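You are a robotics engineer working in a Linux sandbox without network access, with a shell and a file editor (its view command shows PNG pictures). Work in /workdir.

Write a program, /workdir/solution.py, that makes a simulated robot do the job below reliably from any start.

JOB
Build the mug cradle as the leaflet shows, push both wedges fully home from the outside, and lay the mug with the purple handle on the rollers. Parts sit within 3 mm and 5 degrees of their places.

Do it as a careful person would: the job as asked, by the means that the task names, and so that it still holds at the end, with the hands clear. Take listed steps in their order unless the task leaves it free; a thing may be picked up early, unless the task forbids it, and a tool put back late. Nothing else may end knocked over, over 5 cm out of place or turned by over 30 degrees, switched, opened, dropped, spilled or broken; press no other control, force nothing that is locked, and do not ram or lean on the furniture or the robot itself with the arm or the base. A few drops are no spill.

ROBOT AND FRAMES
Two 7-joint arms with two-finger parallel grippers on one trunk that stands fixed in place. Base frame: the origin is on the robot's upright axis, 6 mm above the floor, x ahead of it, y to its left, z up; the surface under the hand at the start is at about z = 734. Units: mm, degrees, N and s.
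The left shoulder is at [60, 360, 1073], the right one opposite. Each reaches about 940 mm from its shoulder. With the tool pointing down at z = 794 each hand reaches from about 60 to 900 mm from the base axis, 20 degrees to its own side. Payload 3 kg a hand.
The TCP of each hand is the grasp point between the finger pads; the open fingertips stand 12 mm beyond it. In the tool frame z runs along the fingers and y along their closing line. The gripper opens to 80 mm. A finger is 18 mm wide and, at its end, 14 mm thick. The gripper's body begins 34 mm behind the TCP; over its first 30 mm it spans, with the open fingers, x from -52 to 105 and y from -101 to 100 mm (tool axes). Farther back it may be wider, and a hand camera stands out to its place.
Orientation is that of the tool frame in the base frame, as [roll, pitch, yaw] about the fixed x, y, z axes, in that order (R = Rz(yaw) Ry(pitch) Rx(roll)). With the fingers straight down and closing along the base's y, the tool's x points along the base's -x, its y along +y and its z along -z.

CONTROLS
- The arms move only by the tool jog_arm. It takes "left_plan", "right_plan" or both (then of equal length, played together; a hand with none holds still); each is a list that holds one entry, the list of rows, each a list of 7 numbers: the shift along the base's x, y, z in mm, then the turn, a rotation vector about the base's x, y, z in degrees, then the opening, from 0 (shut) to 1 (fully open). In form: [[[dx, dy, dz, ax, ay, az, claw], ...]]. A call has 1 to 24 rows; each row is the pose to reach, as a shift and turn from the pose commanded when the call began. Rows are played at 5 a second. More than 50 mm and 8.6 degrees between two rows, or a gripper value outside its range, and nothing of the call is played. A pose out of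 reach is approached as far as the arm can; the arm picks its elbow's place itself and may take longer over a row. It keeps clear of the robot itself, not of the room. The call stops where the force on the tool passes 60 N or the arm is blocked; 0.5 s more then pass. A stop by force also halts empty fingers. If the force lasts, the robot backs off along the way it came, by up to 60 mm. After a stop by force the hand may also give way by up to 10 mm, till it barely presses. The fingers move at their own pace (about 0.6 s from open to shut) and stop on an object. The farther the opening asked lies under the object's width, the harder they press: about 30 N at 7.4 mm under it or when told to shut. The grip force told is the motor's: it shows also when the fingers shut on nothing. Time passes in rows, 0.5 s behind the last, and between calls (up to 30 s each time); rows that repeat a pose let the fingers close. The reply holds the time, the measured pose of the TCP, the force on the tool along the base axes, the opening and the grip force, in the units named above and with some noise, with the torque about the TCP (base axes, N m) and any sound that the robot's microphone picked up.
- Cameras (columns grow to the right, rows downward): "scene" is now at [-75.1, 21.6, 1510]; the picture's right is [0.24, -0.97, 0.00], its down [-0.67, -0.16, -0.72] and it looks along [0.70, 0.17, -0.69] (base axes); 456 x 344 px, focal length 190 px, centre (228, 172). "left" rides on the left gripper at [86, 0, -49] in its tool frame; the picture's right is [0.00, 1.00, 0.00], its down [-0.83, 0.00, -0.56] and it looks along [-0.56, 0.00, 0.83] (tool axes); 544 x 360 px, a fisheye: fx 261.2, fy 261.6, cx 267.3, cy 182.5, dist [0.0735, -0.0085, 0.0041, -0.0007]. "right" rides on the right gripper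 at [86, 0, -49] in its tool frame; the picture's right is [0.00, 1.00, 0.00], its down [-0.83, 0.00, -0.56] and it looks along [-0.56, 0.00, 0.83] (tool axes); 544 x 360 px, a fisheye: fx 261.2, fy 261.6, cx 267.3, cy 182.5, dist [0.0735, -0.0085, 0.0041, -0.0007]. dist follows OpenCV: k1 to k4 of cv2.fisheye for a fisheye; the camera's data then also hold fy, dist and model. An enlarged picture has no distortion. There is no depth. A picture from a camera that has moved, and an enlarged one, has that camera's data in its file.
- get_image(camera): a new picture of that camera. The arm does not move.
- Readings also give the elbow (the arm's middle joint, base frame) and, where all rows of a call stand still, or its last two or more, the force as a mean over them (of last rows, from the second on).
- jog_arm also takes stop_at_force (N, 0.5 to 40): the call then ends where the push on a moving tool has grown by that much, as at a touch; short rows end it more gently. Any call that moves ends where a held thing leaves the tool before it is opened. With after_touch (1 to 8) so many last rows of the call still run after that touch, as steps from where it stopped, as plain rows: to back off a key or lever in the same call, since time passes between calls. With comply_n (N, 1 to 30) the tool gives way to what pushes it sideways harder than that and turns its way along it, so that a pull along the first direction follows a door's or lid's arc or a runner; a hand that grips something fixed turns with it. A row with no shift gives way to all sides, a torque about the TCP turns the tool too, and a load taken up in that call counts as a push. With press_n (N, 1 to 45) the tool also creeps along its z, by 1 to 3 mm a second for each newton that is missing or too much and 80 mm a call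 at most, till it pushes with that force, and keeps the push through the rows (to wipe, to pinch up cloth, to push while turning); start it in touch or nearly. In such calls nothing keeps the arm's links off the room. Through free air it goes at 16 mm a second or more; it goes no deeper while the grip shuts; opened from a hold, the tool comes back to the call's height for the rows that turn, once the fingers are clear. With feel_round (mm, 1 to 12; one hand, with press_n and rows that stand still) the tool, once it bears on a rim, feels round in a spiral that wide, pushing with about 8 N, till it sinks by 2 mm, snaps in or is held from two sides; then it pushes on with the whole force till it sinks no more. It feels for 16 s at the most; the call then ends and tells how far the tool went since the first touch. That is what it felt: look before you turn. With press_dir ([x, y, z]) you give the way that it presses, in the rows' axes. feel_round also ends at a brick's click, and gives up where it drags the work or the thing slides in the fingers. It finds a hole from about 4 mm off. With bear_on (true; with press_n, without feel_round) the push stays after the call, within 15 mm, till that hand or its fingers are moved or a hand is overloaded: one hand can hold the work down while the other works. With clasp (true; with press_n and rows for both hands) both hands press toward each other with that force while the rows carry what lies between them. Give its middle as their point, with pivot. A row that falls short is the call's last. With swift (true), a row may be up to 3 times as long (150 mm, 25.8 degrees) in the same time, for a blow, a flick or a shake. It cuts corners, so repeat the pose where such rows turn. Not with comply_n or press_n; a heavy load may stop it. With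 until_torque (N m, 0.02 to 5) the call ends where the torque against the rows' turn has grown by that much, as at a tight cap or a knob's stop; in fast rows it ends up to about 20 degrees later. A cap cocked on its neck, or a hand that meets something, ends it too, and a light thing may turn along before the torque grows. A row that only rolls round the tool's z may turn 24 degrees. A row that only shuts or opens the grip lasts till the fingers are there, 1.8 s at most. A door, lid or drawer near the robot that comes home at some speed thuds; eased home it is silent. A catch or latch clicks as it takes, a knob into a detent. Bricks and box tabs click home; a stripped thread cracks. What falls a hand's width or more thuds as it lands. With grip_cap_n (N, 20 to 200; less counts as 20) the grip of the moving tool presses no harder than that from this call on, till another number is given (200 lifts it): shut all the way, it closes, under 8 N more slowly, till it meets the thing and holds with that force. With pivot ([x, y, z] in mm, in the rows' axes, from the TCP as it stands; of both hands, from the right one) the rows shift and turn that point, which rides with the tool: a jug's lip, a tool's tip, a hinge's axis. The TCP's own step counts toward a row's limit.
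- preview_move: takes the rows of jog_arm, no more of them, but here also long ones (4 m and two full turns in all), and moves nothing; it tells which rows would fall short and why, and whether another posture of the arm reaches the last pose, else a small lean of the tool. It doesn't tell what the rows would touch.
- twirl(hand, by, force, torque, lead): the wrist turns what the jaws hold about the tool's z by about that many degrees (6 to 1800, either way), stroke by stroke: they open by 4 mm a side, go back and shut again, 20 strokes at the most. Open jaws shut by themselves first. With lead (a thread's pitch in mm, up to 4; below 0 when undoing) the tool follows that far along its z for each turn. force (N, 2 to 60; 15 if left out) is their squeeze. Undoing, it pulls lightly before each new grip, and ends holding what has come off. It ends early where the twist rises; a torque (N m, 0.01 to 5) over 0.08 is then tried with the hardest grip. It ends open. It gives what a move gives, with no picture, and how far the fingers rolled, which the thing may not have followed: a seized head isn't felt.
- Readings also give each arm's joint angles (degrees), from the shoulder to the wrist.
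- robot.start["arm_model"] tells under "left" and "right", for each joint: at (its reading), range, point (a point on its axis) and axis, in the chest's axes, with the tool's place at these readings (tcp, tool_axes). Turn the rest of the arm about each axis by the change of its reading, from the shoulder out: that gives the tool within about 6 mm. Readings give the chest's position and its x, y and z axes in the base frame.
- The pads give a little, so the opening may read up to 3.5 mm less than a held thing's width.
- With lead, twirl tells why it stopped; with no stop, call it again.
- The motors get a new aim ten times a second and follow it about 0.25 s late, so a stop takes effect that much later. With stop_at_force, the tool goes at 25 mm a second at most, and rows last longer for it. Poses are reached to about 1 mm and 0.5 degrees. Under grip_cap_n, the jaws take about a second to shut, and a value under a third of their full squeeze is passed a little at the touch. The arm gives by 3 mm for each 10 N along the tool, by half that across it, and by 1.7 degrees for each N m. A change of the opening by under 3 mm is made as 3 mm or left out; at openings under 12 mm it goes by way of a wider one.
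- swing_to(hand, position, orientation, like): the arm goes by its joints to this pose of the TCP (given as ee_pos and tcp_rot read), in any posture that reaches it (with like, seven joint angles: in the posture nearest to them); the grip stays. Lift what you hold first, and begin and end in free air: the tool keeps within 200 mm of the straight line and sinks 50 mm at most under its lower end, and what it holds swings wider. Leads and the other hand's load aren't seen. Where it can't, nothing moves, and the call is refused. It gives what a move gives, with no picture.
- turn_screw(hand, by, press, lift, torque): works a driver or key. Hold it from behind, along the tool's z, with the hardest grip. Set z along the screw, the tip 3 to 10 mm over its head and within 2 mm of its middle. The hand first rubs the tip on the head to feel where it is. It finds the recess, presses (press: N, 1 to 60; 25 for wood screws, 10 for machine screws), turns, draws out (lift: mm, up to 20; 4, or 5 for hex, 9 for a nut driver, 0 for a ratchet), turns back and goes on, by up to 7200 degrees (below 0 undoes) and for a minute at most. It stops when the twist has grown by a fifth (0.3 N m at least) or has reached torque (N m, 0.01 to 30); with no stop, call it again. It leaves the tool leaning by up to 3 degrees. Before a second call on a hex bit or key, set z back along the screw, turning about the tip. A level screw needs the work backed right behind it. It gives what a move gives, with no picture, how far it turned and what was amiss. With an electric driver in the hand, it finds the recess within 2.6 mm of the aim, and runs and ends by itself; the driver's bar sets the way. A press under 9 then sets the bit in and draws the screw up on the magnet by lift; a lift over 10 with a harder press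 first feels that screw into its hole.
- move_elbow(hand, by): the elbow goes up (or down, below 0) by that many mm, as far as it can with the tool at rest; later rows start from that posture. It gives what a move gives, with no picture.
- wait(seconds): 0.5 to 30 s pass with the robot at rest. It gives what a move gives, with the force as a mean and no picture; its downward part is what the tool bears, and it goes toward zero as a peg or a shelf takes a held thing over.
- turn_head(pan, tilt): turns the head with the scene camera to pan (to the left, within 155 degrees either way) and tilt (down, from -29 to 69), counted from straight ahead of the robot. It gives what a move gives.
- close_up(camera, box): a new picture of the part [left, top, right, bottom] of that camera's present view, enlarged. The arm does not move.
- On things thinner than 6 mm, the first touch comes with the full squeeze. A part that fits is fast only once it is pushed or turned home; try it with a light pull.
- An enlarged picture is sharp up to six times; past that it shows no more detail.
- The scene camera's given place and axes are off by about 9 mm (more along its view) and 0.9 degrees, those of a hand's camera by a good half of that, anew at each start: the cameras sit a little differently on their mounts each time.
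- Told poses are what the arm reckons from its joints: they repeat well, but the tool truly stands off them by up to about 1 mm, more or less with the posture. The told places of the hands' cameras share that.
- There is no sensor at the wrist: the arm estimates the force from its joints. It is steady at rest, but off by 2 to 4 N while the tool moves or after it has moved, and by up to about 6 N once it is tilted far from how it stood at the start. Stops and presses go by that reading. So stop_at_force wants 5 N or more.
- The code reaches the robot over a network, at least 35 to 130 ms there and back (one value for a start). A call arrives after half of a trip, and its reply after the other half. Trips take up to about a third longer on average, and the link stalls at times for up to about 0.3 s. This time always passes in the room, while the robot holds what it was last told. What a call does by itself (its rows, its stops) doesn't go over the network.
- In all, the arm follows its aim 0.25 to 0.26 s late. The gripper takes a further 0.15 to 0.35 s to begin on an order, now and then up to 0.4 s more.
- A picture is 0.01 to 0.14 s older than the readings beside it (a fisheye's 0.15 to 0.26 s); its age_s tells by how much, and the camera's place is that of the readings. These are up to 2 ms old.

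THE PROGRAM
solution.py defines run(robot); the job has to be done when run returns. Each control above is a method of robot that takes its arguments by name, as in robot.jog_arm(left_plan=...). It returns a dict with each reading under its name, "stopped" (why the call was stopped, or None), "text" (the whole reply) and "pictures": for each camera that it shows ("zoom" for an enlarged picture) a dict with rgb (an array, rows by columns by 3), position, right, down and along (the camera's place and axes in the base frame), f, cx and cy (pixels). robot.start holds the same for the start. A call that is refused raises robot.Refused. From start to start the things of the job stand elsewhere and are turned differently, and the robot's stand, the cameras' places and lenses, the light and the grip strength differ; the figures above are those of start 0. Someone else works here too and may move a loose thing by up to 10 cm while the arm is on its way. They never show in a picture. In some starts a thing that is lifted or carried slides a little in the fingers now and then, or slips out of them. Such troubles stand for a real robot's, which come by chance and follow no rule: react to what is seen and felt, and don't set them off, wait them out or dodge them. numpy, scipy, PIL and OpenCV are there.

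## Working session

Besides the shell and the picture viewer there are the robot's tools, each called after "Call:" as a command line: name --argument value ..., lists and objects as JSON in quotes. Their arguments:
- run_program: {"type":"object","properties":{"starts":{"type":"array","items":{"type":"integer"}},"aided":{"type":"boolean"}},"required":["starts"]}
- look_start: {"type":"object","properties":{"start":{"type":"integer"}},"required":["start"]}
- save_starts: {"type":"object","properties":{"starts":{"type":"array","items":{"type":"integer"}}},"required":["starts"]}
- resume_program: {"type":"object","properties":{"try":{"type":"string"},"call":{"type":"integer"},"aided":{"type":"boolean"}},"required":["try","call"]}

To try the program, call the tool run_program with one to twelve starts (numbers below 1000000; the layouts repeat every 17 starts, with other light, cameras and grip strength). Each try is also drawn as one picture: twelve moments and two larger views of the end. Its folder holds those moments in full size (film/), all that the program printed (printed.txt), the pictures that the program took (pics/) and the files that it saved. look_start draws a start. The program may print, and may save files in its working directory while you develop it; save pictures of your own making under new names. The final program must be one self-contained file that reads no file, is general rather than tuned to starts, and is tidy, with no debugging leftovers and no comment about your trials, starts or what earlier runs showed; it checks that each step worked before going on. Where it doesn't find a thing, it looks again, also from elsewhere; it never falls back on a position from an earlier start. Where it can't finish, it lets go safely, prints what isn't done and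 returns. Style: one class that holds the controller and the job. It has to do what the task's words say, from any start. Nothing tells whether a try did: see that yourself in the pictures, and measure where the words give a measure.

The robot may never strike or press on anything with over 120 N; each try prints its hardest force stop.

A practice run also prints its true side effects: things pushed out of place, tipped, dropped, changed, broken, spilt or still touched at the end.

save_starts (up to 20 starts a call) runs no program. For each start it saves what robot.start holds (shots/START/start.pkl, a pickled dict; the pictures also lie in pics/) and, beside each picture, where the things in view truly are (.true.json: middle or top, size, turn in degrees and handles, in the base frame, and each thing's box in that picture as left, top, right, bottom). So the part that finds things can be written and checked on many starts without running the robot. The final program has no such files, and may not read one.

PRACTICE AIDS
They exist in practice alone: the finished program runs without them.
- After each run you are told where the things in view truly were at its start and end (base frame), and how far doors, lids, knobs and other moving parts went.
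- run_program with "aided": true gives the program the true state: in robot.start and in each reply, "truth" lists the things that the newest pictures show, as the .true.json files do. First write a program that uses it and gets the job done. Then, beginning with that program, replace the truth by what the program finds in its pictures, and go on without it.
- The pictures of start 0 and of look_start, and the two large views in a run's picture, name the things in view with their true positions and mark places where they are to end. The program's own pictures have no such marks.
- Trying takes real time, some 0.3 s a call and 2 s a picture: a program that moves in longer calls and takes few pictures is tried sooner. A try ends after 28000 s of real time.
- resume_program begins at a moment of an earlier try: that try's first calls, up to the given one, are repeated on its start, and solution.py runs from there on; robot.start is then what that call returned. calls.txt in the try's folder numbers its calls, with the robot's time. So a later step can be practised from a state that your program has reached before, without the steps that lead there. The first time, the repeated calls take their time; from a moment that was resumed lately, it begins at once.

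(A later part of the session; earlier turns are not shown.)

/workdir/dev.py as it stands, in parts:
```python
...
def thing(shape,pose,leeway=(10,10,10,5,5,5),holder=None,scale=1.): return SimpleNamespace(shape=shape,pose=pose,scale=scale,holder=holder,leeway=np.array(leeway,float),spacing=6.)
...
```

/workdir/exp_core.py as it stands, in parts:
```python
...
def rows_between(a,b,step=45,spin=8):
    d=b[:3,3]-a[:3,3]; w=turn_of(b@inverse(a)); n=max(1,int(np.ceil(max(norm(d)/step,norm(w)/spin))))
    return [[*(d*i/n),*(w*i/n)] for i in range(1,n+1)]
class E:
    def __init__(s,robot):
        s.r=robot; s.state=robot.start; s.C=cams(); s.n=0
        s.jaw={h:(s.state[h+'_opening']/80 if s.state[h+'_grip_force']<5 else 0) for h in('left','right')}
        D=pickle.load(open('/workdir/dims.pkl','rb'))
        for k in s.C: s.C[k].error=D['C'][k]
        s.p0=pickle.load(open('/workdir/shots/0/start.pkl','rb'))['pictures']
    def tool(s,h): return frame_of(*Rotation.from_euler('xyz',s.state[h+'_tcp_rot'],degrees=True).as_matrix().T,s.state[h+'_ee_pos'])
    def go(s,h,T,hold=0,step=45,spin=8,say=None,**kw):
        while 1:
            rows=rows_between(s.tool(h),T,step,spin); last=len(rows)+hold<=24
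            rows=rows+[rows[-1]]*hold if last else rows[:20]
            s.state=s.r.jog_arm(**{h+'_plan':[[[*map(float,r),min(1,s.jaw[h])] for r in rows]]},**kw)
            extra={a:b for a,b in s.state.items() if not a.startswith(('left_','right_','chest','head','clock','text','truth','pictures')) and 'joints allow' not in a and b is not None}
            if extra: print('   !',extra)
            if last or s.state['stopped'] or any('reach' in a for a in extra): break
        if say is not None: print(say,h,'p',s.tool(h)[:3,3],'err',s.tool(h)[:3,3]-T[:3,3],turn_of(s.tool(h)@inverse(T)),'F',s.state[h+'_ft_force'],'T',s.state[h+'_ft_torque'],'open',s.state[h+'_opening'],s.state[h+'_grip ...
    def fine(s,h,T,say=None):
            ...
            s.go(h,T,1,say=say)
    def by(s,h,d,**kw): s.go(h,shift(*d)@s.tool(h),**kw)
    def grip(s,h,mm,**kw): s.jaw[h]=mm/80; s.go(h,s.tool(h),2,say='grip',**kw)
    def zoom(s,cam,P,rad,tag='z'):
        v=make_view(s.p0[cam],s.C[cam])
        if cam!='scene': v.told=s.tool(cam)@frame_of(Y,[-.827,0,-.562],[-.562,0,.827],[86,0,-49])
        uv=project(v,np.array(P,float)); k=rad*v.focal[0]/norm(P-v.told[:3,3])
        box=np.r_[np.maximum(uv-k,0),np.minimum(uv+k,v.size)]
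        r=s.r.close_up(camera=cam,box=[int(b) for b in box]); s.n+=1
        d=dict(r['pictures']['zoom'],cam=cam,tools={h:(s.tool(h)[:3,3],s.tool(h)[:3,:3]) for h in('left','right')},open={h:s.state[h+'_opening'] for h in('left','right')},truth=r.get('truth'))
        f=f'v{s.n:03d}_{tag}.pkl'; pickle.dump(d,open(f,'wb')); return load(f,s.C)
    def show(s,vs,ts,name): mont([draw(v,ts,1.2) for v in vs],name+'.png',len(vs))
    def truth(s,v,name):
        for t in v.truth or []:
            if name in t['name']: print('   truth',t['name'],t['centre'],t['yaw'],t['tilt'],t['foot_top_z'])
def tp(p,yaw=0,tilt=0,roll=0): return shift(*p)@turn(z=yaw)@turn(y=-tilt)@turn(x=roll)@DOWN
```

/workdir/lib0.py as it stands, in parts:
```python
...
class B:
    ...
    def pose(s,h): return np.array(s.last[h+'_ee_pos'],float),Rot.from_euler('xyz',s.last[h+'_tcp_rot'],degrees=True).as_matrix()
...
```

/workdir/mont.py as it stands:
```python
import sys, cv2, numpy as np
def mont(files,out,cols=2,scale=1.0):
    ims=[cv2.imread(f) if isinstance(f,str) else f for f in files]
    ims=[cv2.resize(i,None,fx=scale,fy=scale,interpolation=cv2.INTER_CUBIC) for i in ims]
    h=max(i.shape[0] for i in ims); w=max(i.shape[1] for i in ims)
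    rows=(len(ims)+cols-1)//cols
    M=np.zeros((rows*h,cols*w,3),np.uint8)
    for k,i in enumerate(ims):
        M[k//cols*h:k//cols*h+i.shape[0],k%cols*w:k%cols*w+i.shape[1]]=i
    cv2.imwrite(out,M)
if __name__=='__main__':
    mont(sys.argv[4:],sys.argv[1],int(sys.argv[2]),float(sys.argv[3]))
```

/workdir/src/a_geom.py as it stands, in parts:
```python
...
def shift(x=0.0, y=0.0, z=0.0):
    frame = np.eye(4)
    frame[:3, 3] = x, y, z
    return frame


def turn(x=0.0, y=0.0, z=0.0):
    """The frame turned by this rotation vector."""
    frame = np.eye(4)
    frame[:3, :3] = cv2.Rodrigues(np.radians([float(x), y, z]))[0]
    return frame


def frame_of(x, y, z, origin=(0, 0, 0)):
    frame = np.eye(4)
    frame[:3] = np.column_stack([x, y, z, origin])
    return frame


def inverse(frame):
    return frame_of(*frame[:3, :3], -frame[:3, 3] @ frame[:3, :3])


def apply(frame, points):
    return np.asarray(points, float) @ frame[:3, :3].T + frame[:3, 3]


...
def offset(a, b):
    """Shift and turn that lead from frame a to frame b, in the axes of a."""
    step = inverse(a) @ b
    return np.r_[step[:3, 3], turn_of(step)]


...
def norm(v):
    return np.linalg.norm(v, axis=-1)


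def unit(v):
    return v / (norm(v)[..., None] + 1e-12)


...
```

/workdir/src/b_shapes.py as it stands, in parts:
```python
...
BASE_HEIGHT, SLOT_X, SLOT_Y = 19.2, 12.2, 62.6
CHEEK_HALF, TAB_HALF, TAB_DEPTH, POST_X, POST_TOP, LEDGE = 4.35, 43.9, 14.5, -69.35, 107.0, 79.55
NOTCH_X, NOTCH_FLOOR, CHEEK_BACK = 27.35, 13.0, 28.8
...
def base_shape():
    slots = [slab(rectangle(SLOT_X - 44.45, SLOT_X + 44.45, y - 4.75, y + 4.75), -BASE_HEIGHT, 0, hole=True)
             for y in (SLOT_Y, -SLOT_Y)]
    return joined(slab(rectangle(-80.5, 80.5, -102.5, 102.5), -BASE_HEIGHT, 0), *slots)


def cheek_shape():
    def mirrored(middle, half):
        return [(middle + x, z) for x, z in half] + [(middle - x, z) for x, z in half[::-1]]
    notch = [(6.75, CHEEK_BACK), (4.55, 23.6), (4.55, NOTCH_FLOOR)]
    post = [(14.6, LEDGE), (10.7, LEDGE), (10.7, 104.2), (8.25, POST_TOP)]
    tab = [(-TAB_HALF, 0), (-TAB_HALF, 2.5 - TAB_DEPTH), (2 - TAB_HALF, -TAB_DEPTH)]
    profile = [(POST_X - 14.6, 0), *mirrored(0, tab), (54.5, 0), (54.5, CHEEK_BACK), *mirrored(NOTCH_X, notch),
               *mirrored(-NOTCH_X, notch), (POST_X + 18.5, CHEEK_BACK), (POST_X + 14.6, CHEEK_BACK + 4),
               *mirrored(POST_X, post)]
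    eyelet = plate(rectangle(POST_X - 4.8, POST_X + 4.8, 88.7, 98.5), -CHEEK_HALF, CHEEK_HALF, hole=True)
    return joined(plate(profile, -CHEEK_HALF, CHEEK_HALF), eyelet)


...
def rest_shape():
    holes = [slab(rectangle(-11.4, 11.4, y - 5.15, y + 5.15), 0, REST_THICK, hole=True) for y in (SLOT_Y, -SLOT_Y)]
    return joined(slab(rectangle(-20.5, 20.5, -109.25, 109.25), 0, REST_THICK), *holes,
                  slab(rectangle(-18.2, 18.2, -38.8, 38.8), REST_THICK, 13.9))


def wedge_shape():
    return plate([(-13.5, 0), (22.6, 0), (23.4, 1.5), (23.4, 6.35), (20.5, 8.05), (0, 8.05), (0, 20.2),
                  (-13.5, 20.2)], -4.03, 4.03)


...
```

View /workdir/pics/m.png

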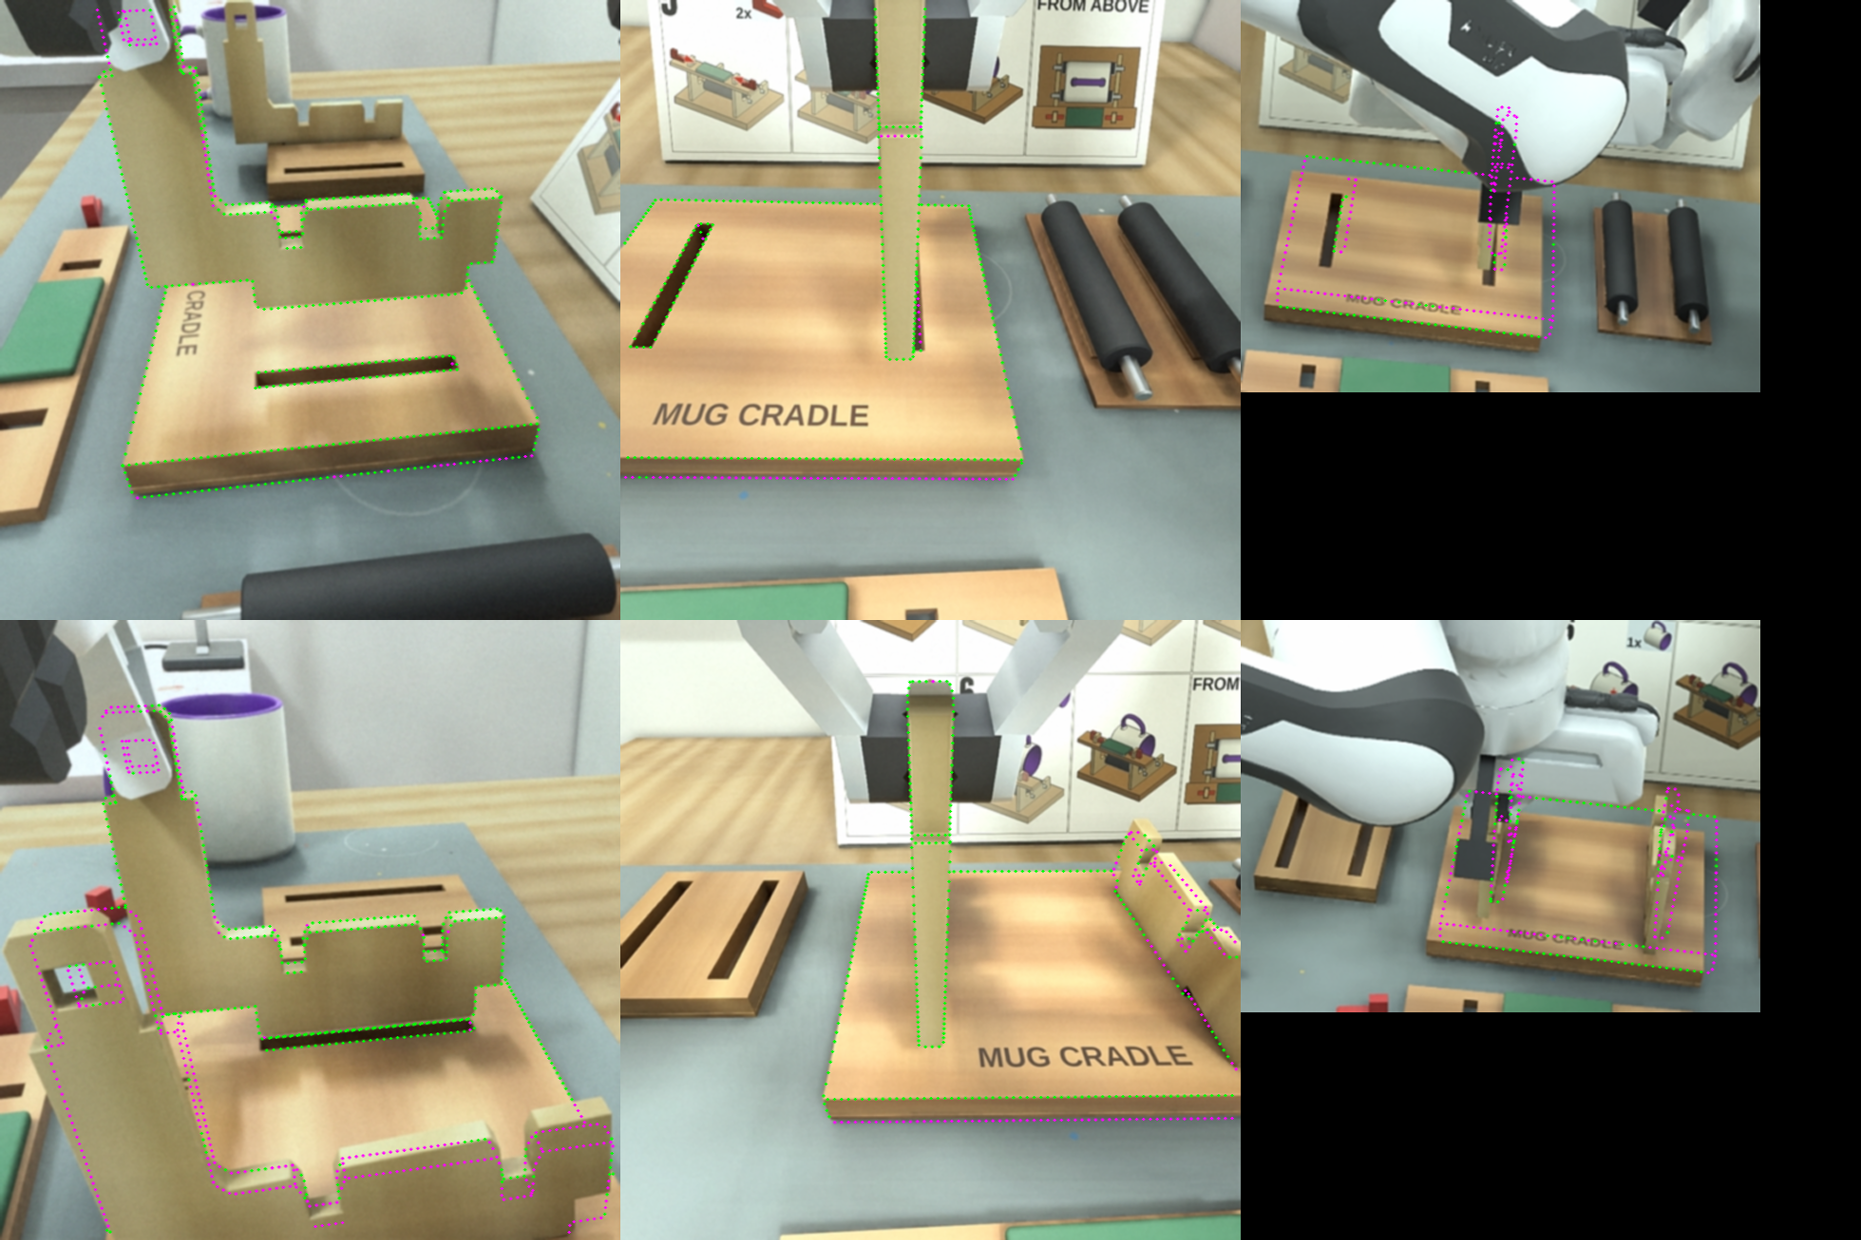

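```bash
cd /workdir; python3 - <<'E'
s=open('exp_core.py').read()
s=s.replace("""        s.p0=pickle""","""        s.cmd={h:s.tool(h) for h in('left','right')}
        s.p0=pickle""")
s=s.replace("rows=rows_between(s.tool(h),T,step,spin)","rows=rows_between(s.cmd[h],T,step,spin)")
s=s.replace("""            if last or s.state['stopped'] or any('reach' in a for a in extra): break
""","""            if s.state['stopped'] or any('reach' in a for a in extra): s.cmd[h]=s.tool(h); break
            p=s.cmd[h][:3,3]+rows[-1][:3]; s.cmd[h]=turn(*rows[-1][3:])@s.cmd[h]; s.cmd[h][:3,3]=p
            if last: break
""")
s=s.replace("shift(*d)@s.tool(h)","shift(*d)@s.cmd[h]").replace("s.go(h,s.tool(h),2,","s.go(h,s.cmd[h],2,")
open('exp_core.py','w').write(s)
s=open('src/b_shapes.py').read()
s=s.replace("43.9, 14.5,","43.9, 13.9,").replace("tab = [(-TAB_HALF, 0), (-TAB_HALF, 2.5 - TAB_DEPTH), (2 - TAB_HALF, -TAB_DEPTH)]","tab = [(-TAB_HALF, 0), (-TAB_HALF, 2 - TAB_DEPTH), (1.5 - TAB_HALF, -TAB_DEPTH)]")
open('src/b_shapes.py','w').write(s)
E
cat > solution.py <<'E'
import sys; sys.path.insert(0,'/workdir')
from exp_core import *
def run(robot):
    e=E(robot); L,R='left','right'
    base=thing(base_shape(),shift(755.57,75.01,765.66)@turn(z=3.89),(3,3,3,.05,.05,1))
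    placed=[]
    e.go(R,base.pose@tp([0,-250,150],85,35))
    for c,side in(([774.97,246.07,764.35],-1),([771.03,304.56,764.33],1)):
        ch=thing(cheek_shape(),shift(*c)@turn(z=3.9),(3,3,3,2,2,2))
        G=tp([POST_X,0,97],0,15)
        e.jaw[L]=.4; e.go(L,shift(z=60)@ch.pose@G,say='pre'); e.go(L,ch.pose@G,say='at');  e.go(L,ch.pose@G,say='again')
        e.grip(L,0)
        e.by(L,[0,0,50 if side<0 else 60])
        ch.pose=inverse(G); ch.holder=L
        goal=lambda: base.pose@shift(SLOT_X,side*SLOT_Y,0)
        e.go(L,shift(z=50)@goal()@G,say='over')
        for k in range(2):
            e.go(L,shift(z=20-2*k)@goal()@inverse(ch.pose),say='hover',hold=1,step=10)
            c=apply(goal(),[-15,0,40]); vs=[e.zoom(R,c,110),e.zoom(L,apply(goal(),[-30,0,30]),130)]
            fit(vs[:2],[base,ch],placed); print('inhand',offset(inverse(G),ch.pose),'rel',offset(goal(),e.tool(L)@ch.pose),ch.support,base.support)
        for d in(16,12,6,0): e.go(L,shift(z=d)@goal()@inverse(ch.pose),say='down',stop_at_force=10)
        e.by(L,[0,0,-6],say='touch',stop_at_force=8); e.by(L,[0,0,0],say='stay'); 
        e.grip(L,30); e.by(L,[0,0,50],say='up'); ch.holder=None; ch.pose=goal()
        placed.append(ch)
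        if side<0: e.by(L,[0,0,30])
    e.go(L,tp([560,380,980]))
    for c,side in(([788,-86,762.6],1),([791.5,-137.9,762.6],-1)):
        P=shift(*c)@turn(z=3.9); G=tp([-15,0,2],0,15)
        e.jaw[R]=.5; e.go(R,shift(z=90)@P@G); e.go(R,P@G,say='at'); e.grip(R,0); e.by(R,[0,0,90],say='lift')
        T=base.pose@shift(SLOT_X+side*NOTCH_X,0,16.9)@turn(y=-20 if side>0 else -5)@turn(z=90)@G
        e.go(R,shift(-20,-60,120)@T); e.go(R,shift(z=110)@T); e.go(R,shift(z=25)@T,say='hover'); v=e.zoom(R,apply(base.pose,[10,0,20]),130)
        e.go(R,shift(z=-5)@T,say='down',stop_at_force=6); e.grip(R,36); e.go(R,shift(z=110)@T)
        v=e.zoom(R,apply(base.pose,[10,0,20]),130); e.truth(v,'rubber')
        e.go(R,shift(-20,-100,120)@T)
    e.go(R,base.pose@tp([-150,-250,190],60,35))
    rest=thing(rest_shape(),shift(620.3,65.7,746.3)@turn(z=5.9),(3,3,3,2,2,2)); G=tp([0,0,13.5],-90,0)
    e.jaw[L]=.8; e.go(L,shift(z=180)@rest.pose@G); e.go(L,shift(z=100)@rest.pose@G,stop_at_force=8,say='pre')
    v=e.zoom('scene',apply(base.pose,[-60,0,50]),200)
E
```

```text
(no output)
```

Call:
run_program --starts '[0]' --aided true

```text
start 0: the program ran to its end; ended at 85 s after 73 calls; force stops 0; side effects: none; picture: runs/008_start0/film.png
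truly, at the start (base frame, mm): cradle cheek middle [757.0, 303.0, 810.0], turned -86.0 degrees; rubber roller middle [788.0, -86.0, 762.0], turned 4.0 degrees; locking wedge middle [627.0, 324.0, 756.0], turned -119.0 degrees; cradle cheek middle [761.0, 245.0, 810.0], turned -86.0 degrees; rubber roller middle [792.0, -138.0, 762.0], turned 4.0 degrees; locking wedge middle [598.0, 203.0, 756.0], turned -76.0 degrees; hand rest middle [621.0, 66.0, 753.0], turned -84.0 degrees; blank mug with a purple handle middle [668.0, 436.0, 793.0], turned 4.0 degrees; slotted block middle [773.0, 275.0, 754.0], turned -86.0 degrees; roller rest middle [790.0, -112.0, 750.0], turned -86.0 degrees; cradle base middle [756.0, 75.0, 756.0], turned -86.0 degrees; cradle parts board middle [720.0, 72.0, 740.0], turned -86.0 degrees
truly, at the end (base frame, mm): cradle cheek middle [747.0, 137.0, 812.0], turned -86.0 degrees; rubber roller middle [792.0, 78.0, 783.0], turned 94.0 degrees; locking wedge middle [627.0, 324.0, 756.0], turned -119.0 degrees; cradle cheek middle [755.0, 13.0, 812.0], turned -86.0 degrees; rubber roller middle [738.0, 74.0, 783.0], turned 94.0 degrees; locking wedge middle [598.0, 203.0, 756.0], turned -76.0 degrees; hand rest middle [621.0, 66.0, 753.0], turned -84.0 degrees; blank mug with a purple handle middle [668.0, 436.0, 793.0], turned 4.0 degrees; cradle parts board middle [720.0, 72.0, 740.0], turned -86.0 degrees; cradle base middle [753.0, 75.0, 756.0], turned -86.0 degrees; roller rest middle [791.0, -113.0, 750.0], turned -86.0 degrees; slotted block middle [773.0, 275.0, 754.0], turned -86.0 degrees; mug cradle leaflet middle [1032.0, 29.0, 867.0], turned -85.0 degrees
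6] err [-0.13  0.62  0.  ] [ 0.2  -0.09 -0.15] F [0.7, -0.4, -0.6] T [0.09, 0.17, 0.08] open 22.4 30.1
lift right p [773.3 -86.3 854.6] err [0.27 0.72 0.  ] [ 0.19  0.01 -0.15] F [1.2, 0.3, -0.4] T [-0.11, 0.19, 0.14] open 22.4 30.1
hover right p [796.1  64.  809.5] err [ 0.68  1.16 -0.  ] [0.11 0.15 0.04] F [-1.8, 0.2, -0.7] T [0.06, -0.01, 0.09] open 22.4 29.8
   ! {'stopped': "stopped in row 1 (right hand): the force on the tool changed by as much as was asked; the commanded pose now lies on the row's line, as far along as the tool got", 'stopped in row 1 (right hand)': "the force on the tool changed by as much as was asked; the commanded pose now lies on the row's line, as far along as the tool got"}
down right p [795.8  63.6 787.9] err [0.38 0.76 8.4 ] [0.1  0.25 0.07] F [2.1, -0.4, 2.7] T [-0.04, 0.35, 0.36] open 22.4 29.7
grip right p [796.2  63.4 789.8] err [ 0.4 -0.2  1.9] [ 0.1   0.02 -0.  ] F [-0.4, 0.8, 2.9] T [-0.06, 0.11, 0.18] open 35.3 0.2
   truth rubber roller [793.0, 78.0, 783.0] 94.0 91 [771.0, 795.0]
   truth rubber roller [792.0, -138.0, 762.0] 4.0 0 [751.0, 774.0]
at right p [ 776.2 -138.8  765.1] err [-0.33  0.12  0.5 ] [-0.1  -0.01 -0.23] F [0.5, -0.2, 2.2] T [-0.08, 0.19, 0.34] open 39.6 0.1
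grip right p [ 776.  -138.9  764.8] err [-0.53  0.02  0.2 ] [-0.1  -0.01 -0.13] F [0.0, -0.1, 2.1] T [-0.1, 0.22, 0.36] open 22.8 29.9
lift right p [ 776.4 -138.9  853.4] err [-0.13  0.02 -1.2 ] [-0.11  0.19 -0.23] F [0.5, -1.7, 0.9] T [0.02, 0.05, 0.29] open 22.4 29.7
hover right p [741.9  59.2 810.4] err [0.54 0.1  0.78] [ 0.09 -0.22 -0.05] F [-1.0, -0.1, 1.8] T [-0.05, 0.21, 0.21] open 22.4 29.8
   ! {'stopped': "stopped in row 1 (right hand): the force on the tool changed by as much as was asked; the commanded pose now lies on the row's line, as far along as the tool got", 'stopped in row 1 (right hand)': "the force on the tool changed by as much as was asked; the commanded pose now lies on the row's line, as far along as the tool got"}
down right p [740.8  59.1 797.4] err [-0.56 -0.   17.78] [-0.02 -0.13 -0.13] F [-0.5, 0.5, -1.9] T [0.01, 0.25, 0.09] open 22.4 29.3
grip right p [740.9  59.1 797.5] err [0.1 0.  0.1] [0. 0. 0.] F [0.4, 0.9, -0.9] T [0.01, 0.23, 0.13] open 35.6 0.0
   truth rubber roller [792.0, 78.0, 783.0] 94.0 79 [769.0, 797.0]
   truth rubber roller [738.0, 74.0, 783.0] 94.0 11 [769.0, 797.0]
pre left p [619.7  65.5 859.9] err [-0.6 -0.2  0.1] [ 0.02 -0.2  -0.  ] F [-0.1, -0.7, 1.2] T [0.22, -0.11, -0.08] open 63.7 0.1
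```

```bash
cd /workdir; cat runs/008_start0/printed.txt | sed 's/ T \[[^]]*\]//; s/  */ /g' | cut -c1-170; tail -1 runs/008_start0/calls.txt
```

```text
pre left p [705.5 241.3 921.3] err [-0.28 -0.05 -0.05] [-0.01 0.2 0.1 ] F [0.0, 0.0, 0.9] open 32.3 0.1
at left p [706.1 241.5 861.4] err [0.32 0.15 0.05] [-0.1 0.09 0.07] F [0.6, -0.7, 0.8] open 32.3 0.0
again left p [705.9 241.5 861.4] err [0.12 0.15 0.05] [-0.1 0.09 0.07] F [0.7, -0.4, 0.6] open 32.3 0.0
grip left p [705.9 241.5 861.5] err [0.12 0.15 0.15] [-0.1 0.09 0.07] F [0.8, -0.4, 0.7] open 8.9 30.3
over left p [702.4 9.3 913.3] err [-0.4 0.62 0.64] [-0.01 0.1 0.11] F [1.1, 0.9, 0.2] open 8.9 30.1
hover left p [702.4 8.8 882.8] err [-0.4 0.12 0.14] [-0.1 0.09 0.08] F [-0.4, -1.1, -0.9] open 8.9 29.6
inhand [ 0.55 0.48 0.15 -0.04 -0.08 0.16] rel [-0.28 0.19 20.1 -0.14 0.02 0.31] 0.8932926829268293 0.9188311688311688
hover left p [702.6 8.9 881.1] err [-0.04 0.14 0.43] [-0.14 0.01 0.31] F [-0.2, -1.2, -0.2] open 8.9 30.2
inhand [ 0.22 0.43 -0.18 0. -0.03 0.15] rel [-0.38 0.15 18.18 -0.1 0.08 0.32] 0.8419452887537994 0.9226190476190477
down left p [702.6 8.6 879.1] err [-0.24 -0.39 0.27] [-0.11 0.07 0.32] F [-0.3, -1.2, -0.4] open 8.9 30.1
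down left p [702.7 8.9 874.6] err [-0.14 -0.09 -0.23] [-0.11 0.07 0.32] F [-0.7, -1.2, -0.1] open 8.9 30.0
down left p [702.8 8.7 868.8] err [-0.04 -0.29 -0.03] [-0.11 0.07 0.32] F [-1.1, -1.0, 0.3] open 8.9 30.5
down left p [702.6 8.5 863.1] err [-0.24 -0.49 0.27] [-0.11 0.07 0.32] F [0.1, -0.6, 1.3] open 8.9 29.9
 ! {'stopped': "stopped in row 1 (left hand): the force on the tool changed by as much as was asked; the commanded pose now lies on the row's line, as far along as the to
touch left p [702.5 8.3 863.1] err [-0.34 -0.69 6.27] [-0.01 0.08 0.35] F [0.6, 0.1, 1.5] open 8.9 29.5
stay left p [702.3 9.2 863.2] err [-0.2 0.9 0.1] [-0.1 -0.01 -0.53] F [0.4, -0.6, 1.0] open 8.9 29.8
grip left p [702.3 9.2 863.2] err [-0.2 0.9 0.1] [-0.1 -0.01 -0.53] F [0.6, -0.3, 0.9] open 29.7 0.1
up left p [702.8 9.8 912.6] err [ 0.3 1.5 -0.5] [-0.01 0.1 -0.5 ] F [0.0, -0.2, -1.2] open 29.7 0.0
pre left p [701.8 300.4 921.4] err [-0.04 0.56 0.07] [-0.2 0.09 -0.55] F [0.2, -1.4, 0.7] open 32.7 0.1
at left p [702.2 300.8 861.6] err [0.36 0.96 0.27] [-0.1 -0.01 -0.43] F [-0.5, -0.4, 1.4] open 32.7 0.0
again left p [702. 300.8 861.6] err [0.16 0.96 0.27] [-0.1 0.09 -0.43] F [-0.3, -0.5, 1.0] open 32.7 0.1
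grip left p [702. 300.7 861.6] err [0.16 0.86 0.27] [-0.1 0.09 -0.43] F [-0.3, -0.3, 1.0] open 8.9 29.9
over left p [694.8 135.5 911.9] err [ 0.11 1.34 -0.74] [-0.02 0.1 -0.31] F [1.5, 0.8, -0.2] open 8.9 29.7
hover left p [694.7 134.4 882.5] err [ 0.01 0.24 -0.14] [-0.11 0.1 -0.33] F [0.1, 0.2, 0.1] open 8.9 29.6
inhand [-0.03 0.95 0.06 0.01 -0.07 0.29] rel [ 0.23 0.67 19.79 -0.09 0.02 -0.16] 0.8456375838926175 0.7670250896057348
hover left p [694.3 134.6 880.5] err [-0.2 1.24 -0.18] [-0.1 0.02 -0.16] F [0.3, 0.0, 0.8] open 8.9 29.4
inhand [ 0.25 0.94 -0.17 0.05 -0.01 0.49] rel [ 0.17 1.15 17.5 -0.03 0.08 0.01] 0.7892976588628763 0.7661870503597122
down left p [694.3 134.5 878.8] err [ 0.23 1.12 -0.1 ] [-0.03 0.08 -0.49] F [0.4, 0.0, 1.2] open 8.9 30.2
down left p [694. 134.4 875.4] err [-0.07 1.02 0.5 ] [-0.03 -0.02 -0.39] F [0.0, 0.9, 2.2] open 8.9 30.0
down left p [694.4 134. 869.2] err [0.33 0.62 0.3 ] [-0.02 -0.12 -0.09] F [-0.9, -1.1, 2.2] open 8.9 30.6
down left p [694.4 134. 863.5] err [0.33 0.62 0.6 ] [ 0.07 -0.02 -0.17] F [1.6, -0.2, 3.4] open 8.9 29.8
 ! {'stopped': "stopped in row 1 (left hand): the force on the tool changed by as much as was asked; the commanded pose now lies on the row's line, as far along as the to
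touch left p [694.6 134.1 863.5] err [0.53 0.72 6.6 ] [-0.03 0.08 -0.19] F [1.7, -0.1, 1.9] open 8.9 30.3
stay left p [694.6 134.1 863.5] err [0. 0. 0.] [0. 0. 0.] F [1.3, 0.1, 1.5] open 8.9 29.9
grip left p [694.6 134. 863.4] err [ 0. -0.1 -0.1] [0. 0. 0.] F [1.1, 0.1, 1.0] open 29.7 0.1
up left p [693.6 134.2 913.8] err [-1. 0.1 0.3] [0. 0. 0.] F [1.0, -0.6, 0.9] open 29.7 0.1
at right p [773. -86.3 764.6] err [-0.03 0.72 0. ] [-0.09 -0.11 -0.23] F [1.1, 1.1, -0.6] open 39.9 0.1
grip right p [772.9 -86.4 764.6] err [-0.13 0.62 0. ] [ 0.2 -0.09 -0.15] F [0.7, -0.4, -0.6] open 22.4 30.1
lift right p [773.3 -86.3 854.6] err [0.27 0.72 0. ] [ 0.19 0.01 -0.15] F [1.2, 0.3, -0.4] open 22.4 30.1
hover right p [796.1 64. 809.5] err [ 0.68 1.16 -0. ] [0.11 0.15 0.04] F [-1.8, 0.2, -0.7] open 22.4 29.8
 ! {'stopped': "stopped in row 1 (right hand): the force on the tool changed by as much as was asked; the commanded pose now lies on the row's line, as far along as the t
down right p [795.8 63.6 787.9] err [0.38 0.76 8.4 ] [0.1 0.25 0.07] F [2.1, -0.4, 2.7] open 22.4 29.7
grip right p [796.2 63.4 789.8] err [ 0.4 -0.2 1.9] [ 0.1 0.02 -0. ] F [-0.4, 0.8, 2.9] open 35.3 0.2
 truth rubber roller [793.0, 78.0, 783.0] 94.0 91 [771.0, 795.0]
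 truth rubber roller [792.0, -138.0, 762.0] 4.0 0 [751.0, 774.0]
at right p [ 776.2 -138.8 765.1] err [-0.33 0.12 0.5 ] [-0.1 -0.01 -0.23] F [0.5, -0.2, 2.2] open 39.6 0.1
grip right p [ 776. -138.9 764.8] err [-0.53 0.02 0.2 ] [-0.1 -0.01 -0.13] F [0.0, -0.1, 2.1] open 22.8 29.9
lift right p [ 776.4 -138.9 853.4] err [-0.13 0.02 -1.2 ] [-0.11 0.19 -0.23] F [0.5, -1.7, 0.9] open 22.4 29.7
hover right p [741.9 59.2 810.4] err [0.54 0.1 0.78] [ 0.09 -0.22 -0.05] F [-1.0, -0.1, 1.8] open 22.4 29.8
 ! {'stopped': "stopped in row 1 (right hand): the force on the tool changed by as much as was asked; the commanded pose now lies on the row's line, as far along as the t
down right p [740.8 59.1 797.4] err [-0.56 -0. 17.78] [-0.02 -0.13 -0.13] F [-0.5, 0.5, -1.9] open 22.4 29.3
grip right p [740.9 59.1 797.5] err [0.1 0. 0.1] [0. 0. 0.] F [0.4, 0.9, -0.9] open 35.6 0.0
 truth rubber roller [792.0, 78.0, 783.0] 94.0 79 [769.0, 797.0]
 truth rubber roller [738.0, 74.0, 783.0] 94.0 11 [769.0, 797.0]
pre left p [619.7 65.5 859.9] err [-0.6 -0.2 0.1] [ 0.02 -0.2 -0. ] F [-0.1, -0.7, 1.2] open 63.7 0.1
73 84.6 s close_up
```

```bash
cd /workdir; sed -i "s/if extra: print('   !',extra)/if extra: print('   !',str(extra)[:150])/; s/,'T',s.state\[h+'_ft_torque'\]//" exp_core.py; cat > solution.py <<'E'
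import sys; sys.path.insert(0,'/workdir')
from exp_core import *
def run(robot):
    e=E(robot); L,R='left','right'
    base=thing(base_shape(),shift(753,75.01,765.66)@turn(z=3.89),(3,3,1,.05,.05,1))
    chs=[thing(cheek_shape(),base.pose@shift(SLOT_X,s*SLOT_Y,0),(3,3,1,1,1,1)) for s in(1,-1)]
    rest=thing(rest_shape(),shift(620.3,65.7,746.3)@turn(z=5.9),(3,3,3,2,2,2)); G=tp([0,0,14],-90,0)
    vs=[e.zoom(R,apply(base.pose,[-30,0,50]),130)]; fit(vs,[base]+chs); print(base.pose[:3,3],[offset(base.pose,c.pose) for c in chs])
    e.go(L,rest.pose@G,say='at'); e.grip(L,0); e.by(L,[0,0,150],say='lift'); rest.pose=inverse(G); rest.holder=L
    def goal():
        a,b=[apply(c.pose,[POST_X,0,POST_TOP]) for c in chs]; y=unit((a-b)*[1,1,0]); print('span',norm(a-b)); return frame_of(np.cross(y,Z),y,Z,(a+b)/2)@shift(z=LEDGE-POST_TOP)
    e.go(L,shift(z=50)@goal()@G)
    for k in range(2):
        e.go(L,shift(z=33-2*k)@goal()@inverse(rest.pose),say='hover',hold=1,step=10)
        vs=[e.zoom(R,apply(goal(),[0,0,0]),120),e.zoom(L,apply(goal(),[0,40,0]),130),e.zoom('scene',apply(goal(),[0,0,0]),200)]
        fit(vs[:2],[base,rest]+chs); print('inhand',offset(inverse(G),rest.pose),'rel',offset(goal(),e.tool(L)@rest.pose),rest.support,base.support)
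    e.show(vs,[base,rest]+chs,'s1'); g=goal()
    for d in(26,22,15,5,-2): e.go(L,shift(z=d)@g@inverse(rest.pose),say='down',stop_at_force=10)
    e.grip(L,60); e.by(L,[0,0,60],say='up'); rest.holder=None; rest.pose=g
    for c,yaw,side in(([627,324,746.3],61.4,1),):
        w=thing(wedge_shape(),shift(*c)@turn(z=yaw)@shift(-5),(3,3,3,5,5,5)); G=tp([-11,0,15],-90,0)
        e.jaw[L]=.4; e.go(L,shift(z=170)@w.pose@G); e.go(L,shift(z=50)@w.pose@G)
        vs=[e.zoom(L,w.pose[:3,3],45)]; w.leeway[2]=.3; fit(vs,[w]); print(w.pose[:3,3],w.support);  w.leeway[2]=3
        e.go(L,w.pose@G,say='at'); e.grip(L,0); e.by(L,[0,0,150],say='lift'); w.pose=inverse(G); w.holder=L
        ch=chs[0]; wg=lambda: ch.pose@shift(POST_X,side*CHEEK_HALF,89.3)@turn(z=-90*side)
        e.go(L,wg()@shift(-30,0,40)@G)
        for k in range(2):
            e.go(L,wg()@shift(-28,0,2-2*k)@inverse(w.pose),say='hover',hold=1,step=10)
            vs=[e.zoom(R,apply(wg(),[-10,0,0]),60),e.zoom(L,apply(wg(),[-10,0,0]),50),e.zoom('scene',apply(goal(),[0,0,0]),200)]
            fit(vs[:2],[rest,ch,w],[base]+chs); print('inhand',offset(inverse(G),w.pose),'rel',offset(wg(),e.tool(L)@w.pose),w.support,rest.support,offset(ch.pose,rest.pose))
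        e.show(vs,[base,rest,w]+chs,'s2'); g=wg()
        for d in(-24,-20,-15,-10,-6,-3,-1,0,1,2,3): e.go(L,g@shift(d)@inverse(w.pose),say='in %d'%d,stop_at_force=8)
        vs=[e.zoom(R,apply(wg(),[-10,0,0]),60),e.zoom(L,apply(wg(),[-10,0,0]),50),e.zoom('scene',apply(goal(),[0,0,0]),200)]
        e.show(vs,[base,rest,w]+chs,'s3')
        e.grip(L,25); e.by(L,[0,0,60],say='up')
E
```

```text
(no output)
```

Call:
resume_program --try "008_start0" --call 72 --aided true

```text
start 0: the program ran to its end; ended at 127 s after 51 calls; force stops 0; side effects: none; picture: runs/009_start0/film.png
truly, at the start (base frame, mm): cradle cheek middle [757.0, 303.0, 810.0], turned -86.0 degrees; rubber roller middle [788.0, -86.0, 762.0], turned 4.0 degrees; locking wedge middle [627.0, 324.0, 756.0], turned -119.0 degrees; cradle cheek middle [761.0, 245.0, 810.0], turned -86.0 degrees; rubber roller middle [792.0, -138.0, 762.0], turned 4.0 degrees; locking wedge middle [598.0, 203.0, 756.0], turned -76.0 degrees; hand rest middle [621.0, 66.0, 753.0], turned -84.0 degrees; blank mug with a purple handle middle [668.0, 436.0, 793.0], turned 4.0 degrees; slotted block middle [773.0, 275.0, 754.0], turned -86.0 degrees; roller rest middle [790.0, -112.0, 750.0], turned -86.0 degrees; cradle base middle [756.0, 75.0, 756.0], turned -86.0 degrees; cradle parts board middle [720.0, 72.0, 740.0], turned -86.0 degrees
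truly, at the end (base frame, mm): cradle cheek middle [747.0, 122.0, 812.0], turned -84.0 degrees; rubber roller middle [795.0, 64.0, 783.0], turned 96.0 degrees; locking wedge middle [695.0, 142.0, 865.0], turned 103.0 degrees; cradle cheek middle [761.0, -3.0, 812.0], turned -84.0 degrees; rubber roller middle [742.0, 58.0, 783.0], turned 96.0 degrees; locking wedge middle [598.0, 203.0, 756.0], turned -76.0 degrees; hand rest middle [700.0, 55.0, 853.0], turned -84.0 degrees; blank mug with a purple handle middle [668.0, 436.0, 793.0], turned 4.0 degrees; cradle base middle [756.0, 59.0, 756.0], turned -84.0 degrees; cradle parts board middle [721.0, 72.0, 740.0], turned -86.0 degrees; slotted block middle [774.0, 275.0, 754.0], turned -86.0 degrees; roller rest middle [791.0, -113.0, 750.0], turned -86.0 degrees; mug cradle leaflet middle [1032.0, 29.0, 867.0], turned -85.0 degrees
9  70.8 918.5] err [-0.7 -0.1 -0.4] [-0.01  0.1   0.1 ] F [0.6, -0.2, 0.9] open 60.4 0.1
[625.17 319.53 746.81] 1.0
at left p [620.1 309.8 766.2] err [0.26 0.06 4.51] [-0.05 -0.55  0.08] F [-2.6, 0.8, 12.2] open 32.3 0.0
grip left p [621.6 310.3 766.7] err [1.76 0.56 5.01] [-0.   -0.46  0.08] F [0.5, 1.8, 11.7] open 12.9 30.3
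lift left p [618.9 310.  912.2] err [-0.94  0.26  0.51] [-0.12 -0.06  0.08] F [0.1, -0.6, 0.8] open 12.9 30.0
hover left p [689.1 177.6 873.6] err [-0.02  0.19  1.67] [-0.25  0.21 -0.34] F [0.8, 0.5, 4.4] open 12.9 29.9
span 125.2688877852042
inhand [-3.3   0.5   0.97 -2.43 -6.3  -1.49] rel [-33.22   1.05   4.24  -2.82  -7.38  -2.15] 0.41496598639455784 0.5667506297229219 [-71.16 -61.26  83.76  -2.23  -0.21  -3.2 ]
hover left p [688.3 170.  875.8] err [ 0.69 -0.41  5.64] [-0.55 -0.17 -0.42] F [-0.7, 2.5, 13.3] open 12.9 30.4
span 123.26082176156798
inhand [-4.71  0.5   0.65 -0.65 -3.43 -7.82] rel [-31.04  -0.45   5.36   2.26   1.34  -7.18] 0.3783783783783784 0.4057971014492754 [-73.89 -59.6   86.62  -4.17   0.12  -4.44]
in -24 left p [689.3 165.  875.6] err [0.13 1.66 5.43] [-0.07  0.05 -0.48] F [-4.7, 6.6, 13.1] open 12.9 29.6
in -20 left p [689.5 162.5 876.1] err [0.01 3.15 6.04] [-0.25 -0.09  0.01] F [-4.1, 9.0, 14.1] open 12.9 30.4
in -15 left p [690.8 158.6 876.1] err [0.9  4.23 6.19] [-0.23 -0.19  0.11] F [-2.8, 9.5, 15.0] open 12.9 29.7
in -10 left p [691.7 152.5 876.6] err [1.4  3.11 6.83] [-0.21 -0.29  0.11] F [-2.1, 7.8, 14.0] open 12.9 29.9
in -6 left p [692.5 149.2 876.6] err [1.88 3.8  6.94] [-0.21 -0.29  0.11] F [-2.7, 8.9, 14.3] open 12.9 30.0
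in -3 left p [692.3 145.5 876.8] err [1.44 3.09 7.23] [-0.3  -0.31  0.11] F [-1.7, 7.9, 13.4] open 12.9 30.1
in -1 left p [692.5 144.7 876.8] err [1.48 4.28 7.29] [-0.21 -0.29  0.11] F [-2.4, 10.0, 14.2] open 12.9 29.4
in 0 left p [692.5 144.3 876.8] err [1.4  4.88 7.32] [-0.11 -0.27  0.11] F [-2.8, 10.6, 14.6] open 12.9 30.0
in 1 left p [692.8 141.9 876.7] err [1.62 3.47 7.24] [-0.3  -0.31  0.11] F [-1.6, 9.5, 14.6] open 12.9 29.8
in 2 left p [692.8 141.5 876.7] err [1.54 4.07 7.27] [-0.21 -0.29  0.11] F [-2.0, 10.4, 14.8] open 12.9 29.9
in 3 left p [692.8 141.4 876.7] err [1.46 4.97 7.3 ] [-0.23 -0.19  0.11] F [-2.5, 10.7, 14.6] open 12.9 30.0
span 120.89607223442316
grip left p [692.6 142.  877.2] err [1.26 5.57 7.8 ] [-0.23 -0.19  0.11] F [-0.1, -0.3, 1.2] open 24.8 0.0
up left p [691.1 136.7 929.4] err [-0.24  0.27  0.  ] [-0.33  0.3  -0.39] F [-0.2, -0.9, 0.1] open 24.8 0.0
```

```bash
cd /workdir; d=$(ls -d runs/* | tail -1); echo $d; head -24 $d/printed.txt | sed 's/  */ /g' | cut -c1-170; python3 mont.py pics/m.png 1 0.8 $d/s?.png
```

```text
runs/009_start0
[752.32 76.09 764.91] [array([12.77, 62.2 , 0.62, -0.27, -0.05, -0.1 ]), array([ 12.52, -62.5 , 0.75, -0.03, -0.03, 0.2 ])]
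at left p [620.3 66. 759.9] err [ 0. 0.3 -0.4] [-0.13 0.29 -0. ] F [0.2, -0.1, 0.2] open 63.7 0.1
grip left p [620. 65.4 759.7] err [-0.3 -0.3 -0.6] [-0.13 0.29 -0. ] F [-0.6, -0.1, 0.5] open 40.3 30.3
lift left p [619.9 65.8 910.2] err [-0.4 0.1 -0.1] [-0.22 0.18 -0.1 ] F [0.0, 0.2, 1.2] open 40.3 30.2
span 125.51348041904261
span 125.51348041904261
hover left p [695.5 72.7 891.9] err [-0.16 0.25 -0.2 ] [-0.01 0.1 -0.13] F [0.2, 1.6, 0.1] open 40.3 29.7
span 125.51348041904261
span 125.51348041904261
span 125.51348041904261
span 125.12539512304728
inhand [-0.15 0.93 0.82 0.12 -0.24 0.02] rel [-0.46 1.93 33.13 0.12 -0.14 -0.04] 0.900804289544236 0.7579617834394905
span 125.12539512304728
hover left p [696.1 71.1 889. ] err [-0.02 0.27 -0.77] [-0. 0.36 -0.05] F [0.5, 1.4, 0.7] open 40.3 29.9
span 125.12539512304728
span 125.12539512304728
span 125.12539512304728
span 125.2688877852042
inhand [-0.14 0.84 0.93 0.11 -0.33 0.02] rel [-0.1 0.25 30.3 0.01 0.27 -0.02] 0.9029649595687331 0.7215189873417721
span 125.2688877852042
down left p [696.2 70.8 884.5] err [ 0.04 -0.05 -0.2 ] [ 0. 0.17 -0.02] F [0.7, -0.7, 1.3] open 40.3 30.1
down left p [696.3 70.9 880.1] err [ 0.14 0.05 -0.6 ] [-0. 0.27 -0.02] F [1.0, 0.0, 0.0] open 40.3 30.0
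down left p [696.3 70.6 873.9] err [ 0.14 -0.25 0.2 ] [-0. 0.27 -0.02] F [0.7, -0.3, -0.5] open 40.3 30.0
down left p [696.4 71. 863.4] err [ 0.24 0.15 -0.3 ] [ 0. 0.17 -0.02] F [0.3, -1.1, -0.1] open 40.3 29.6
```

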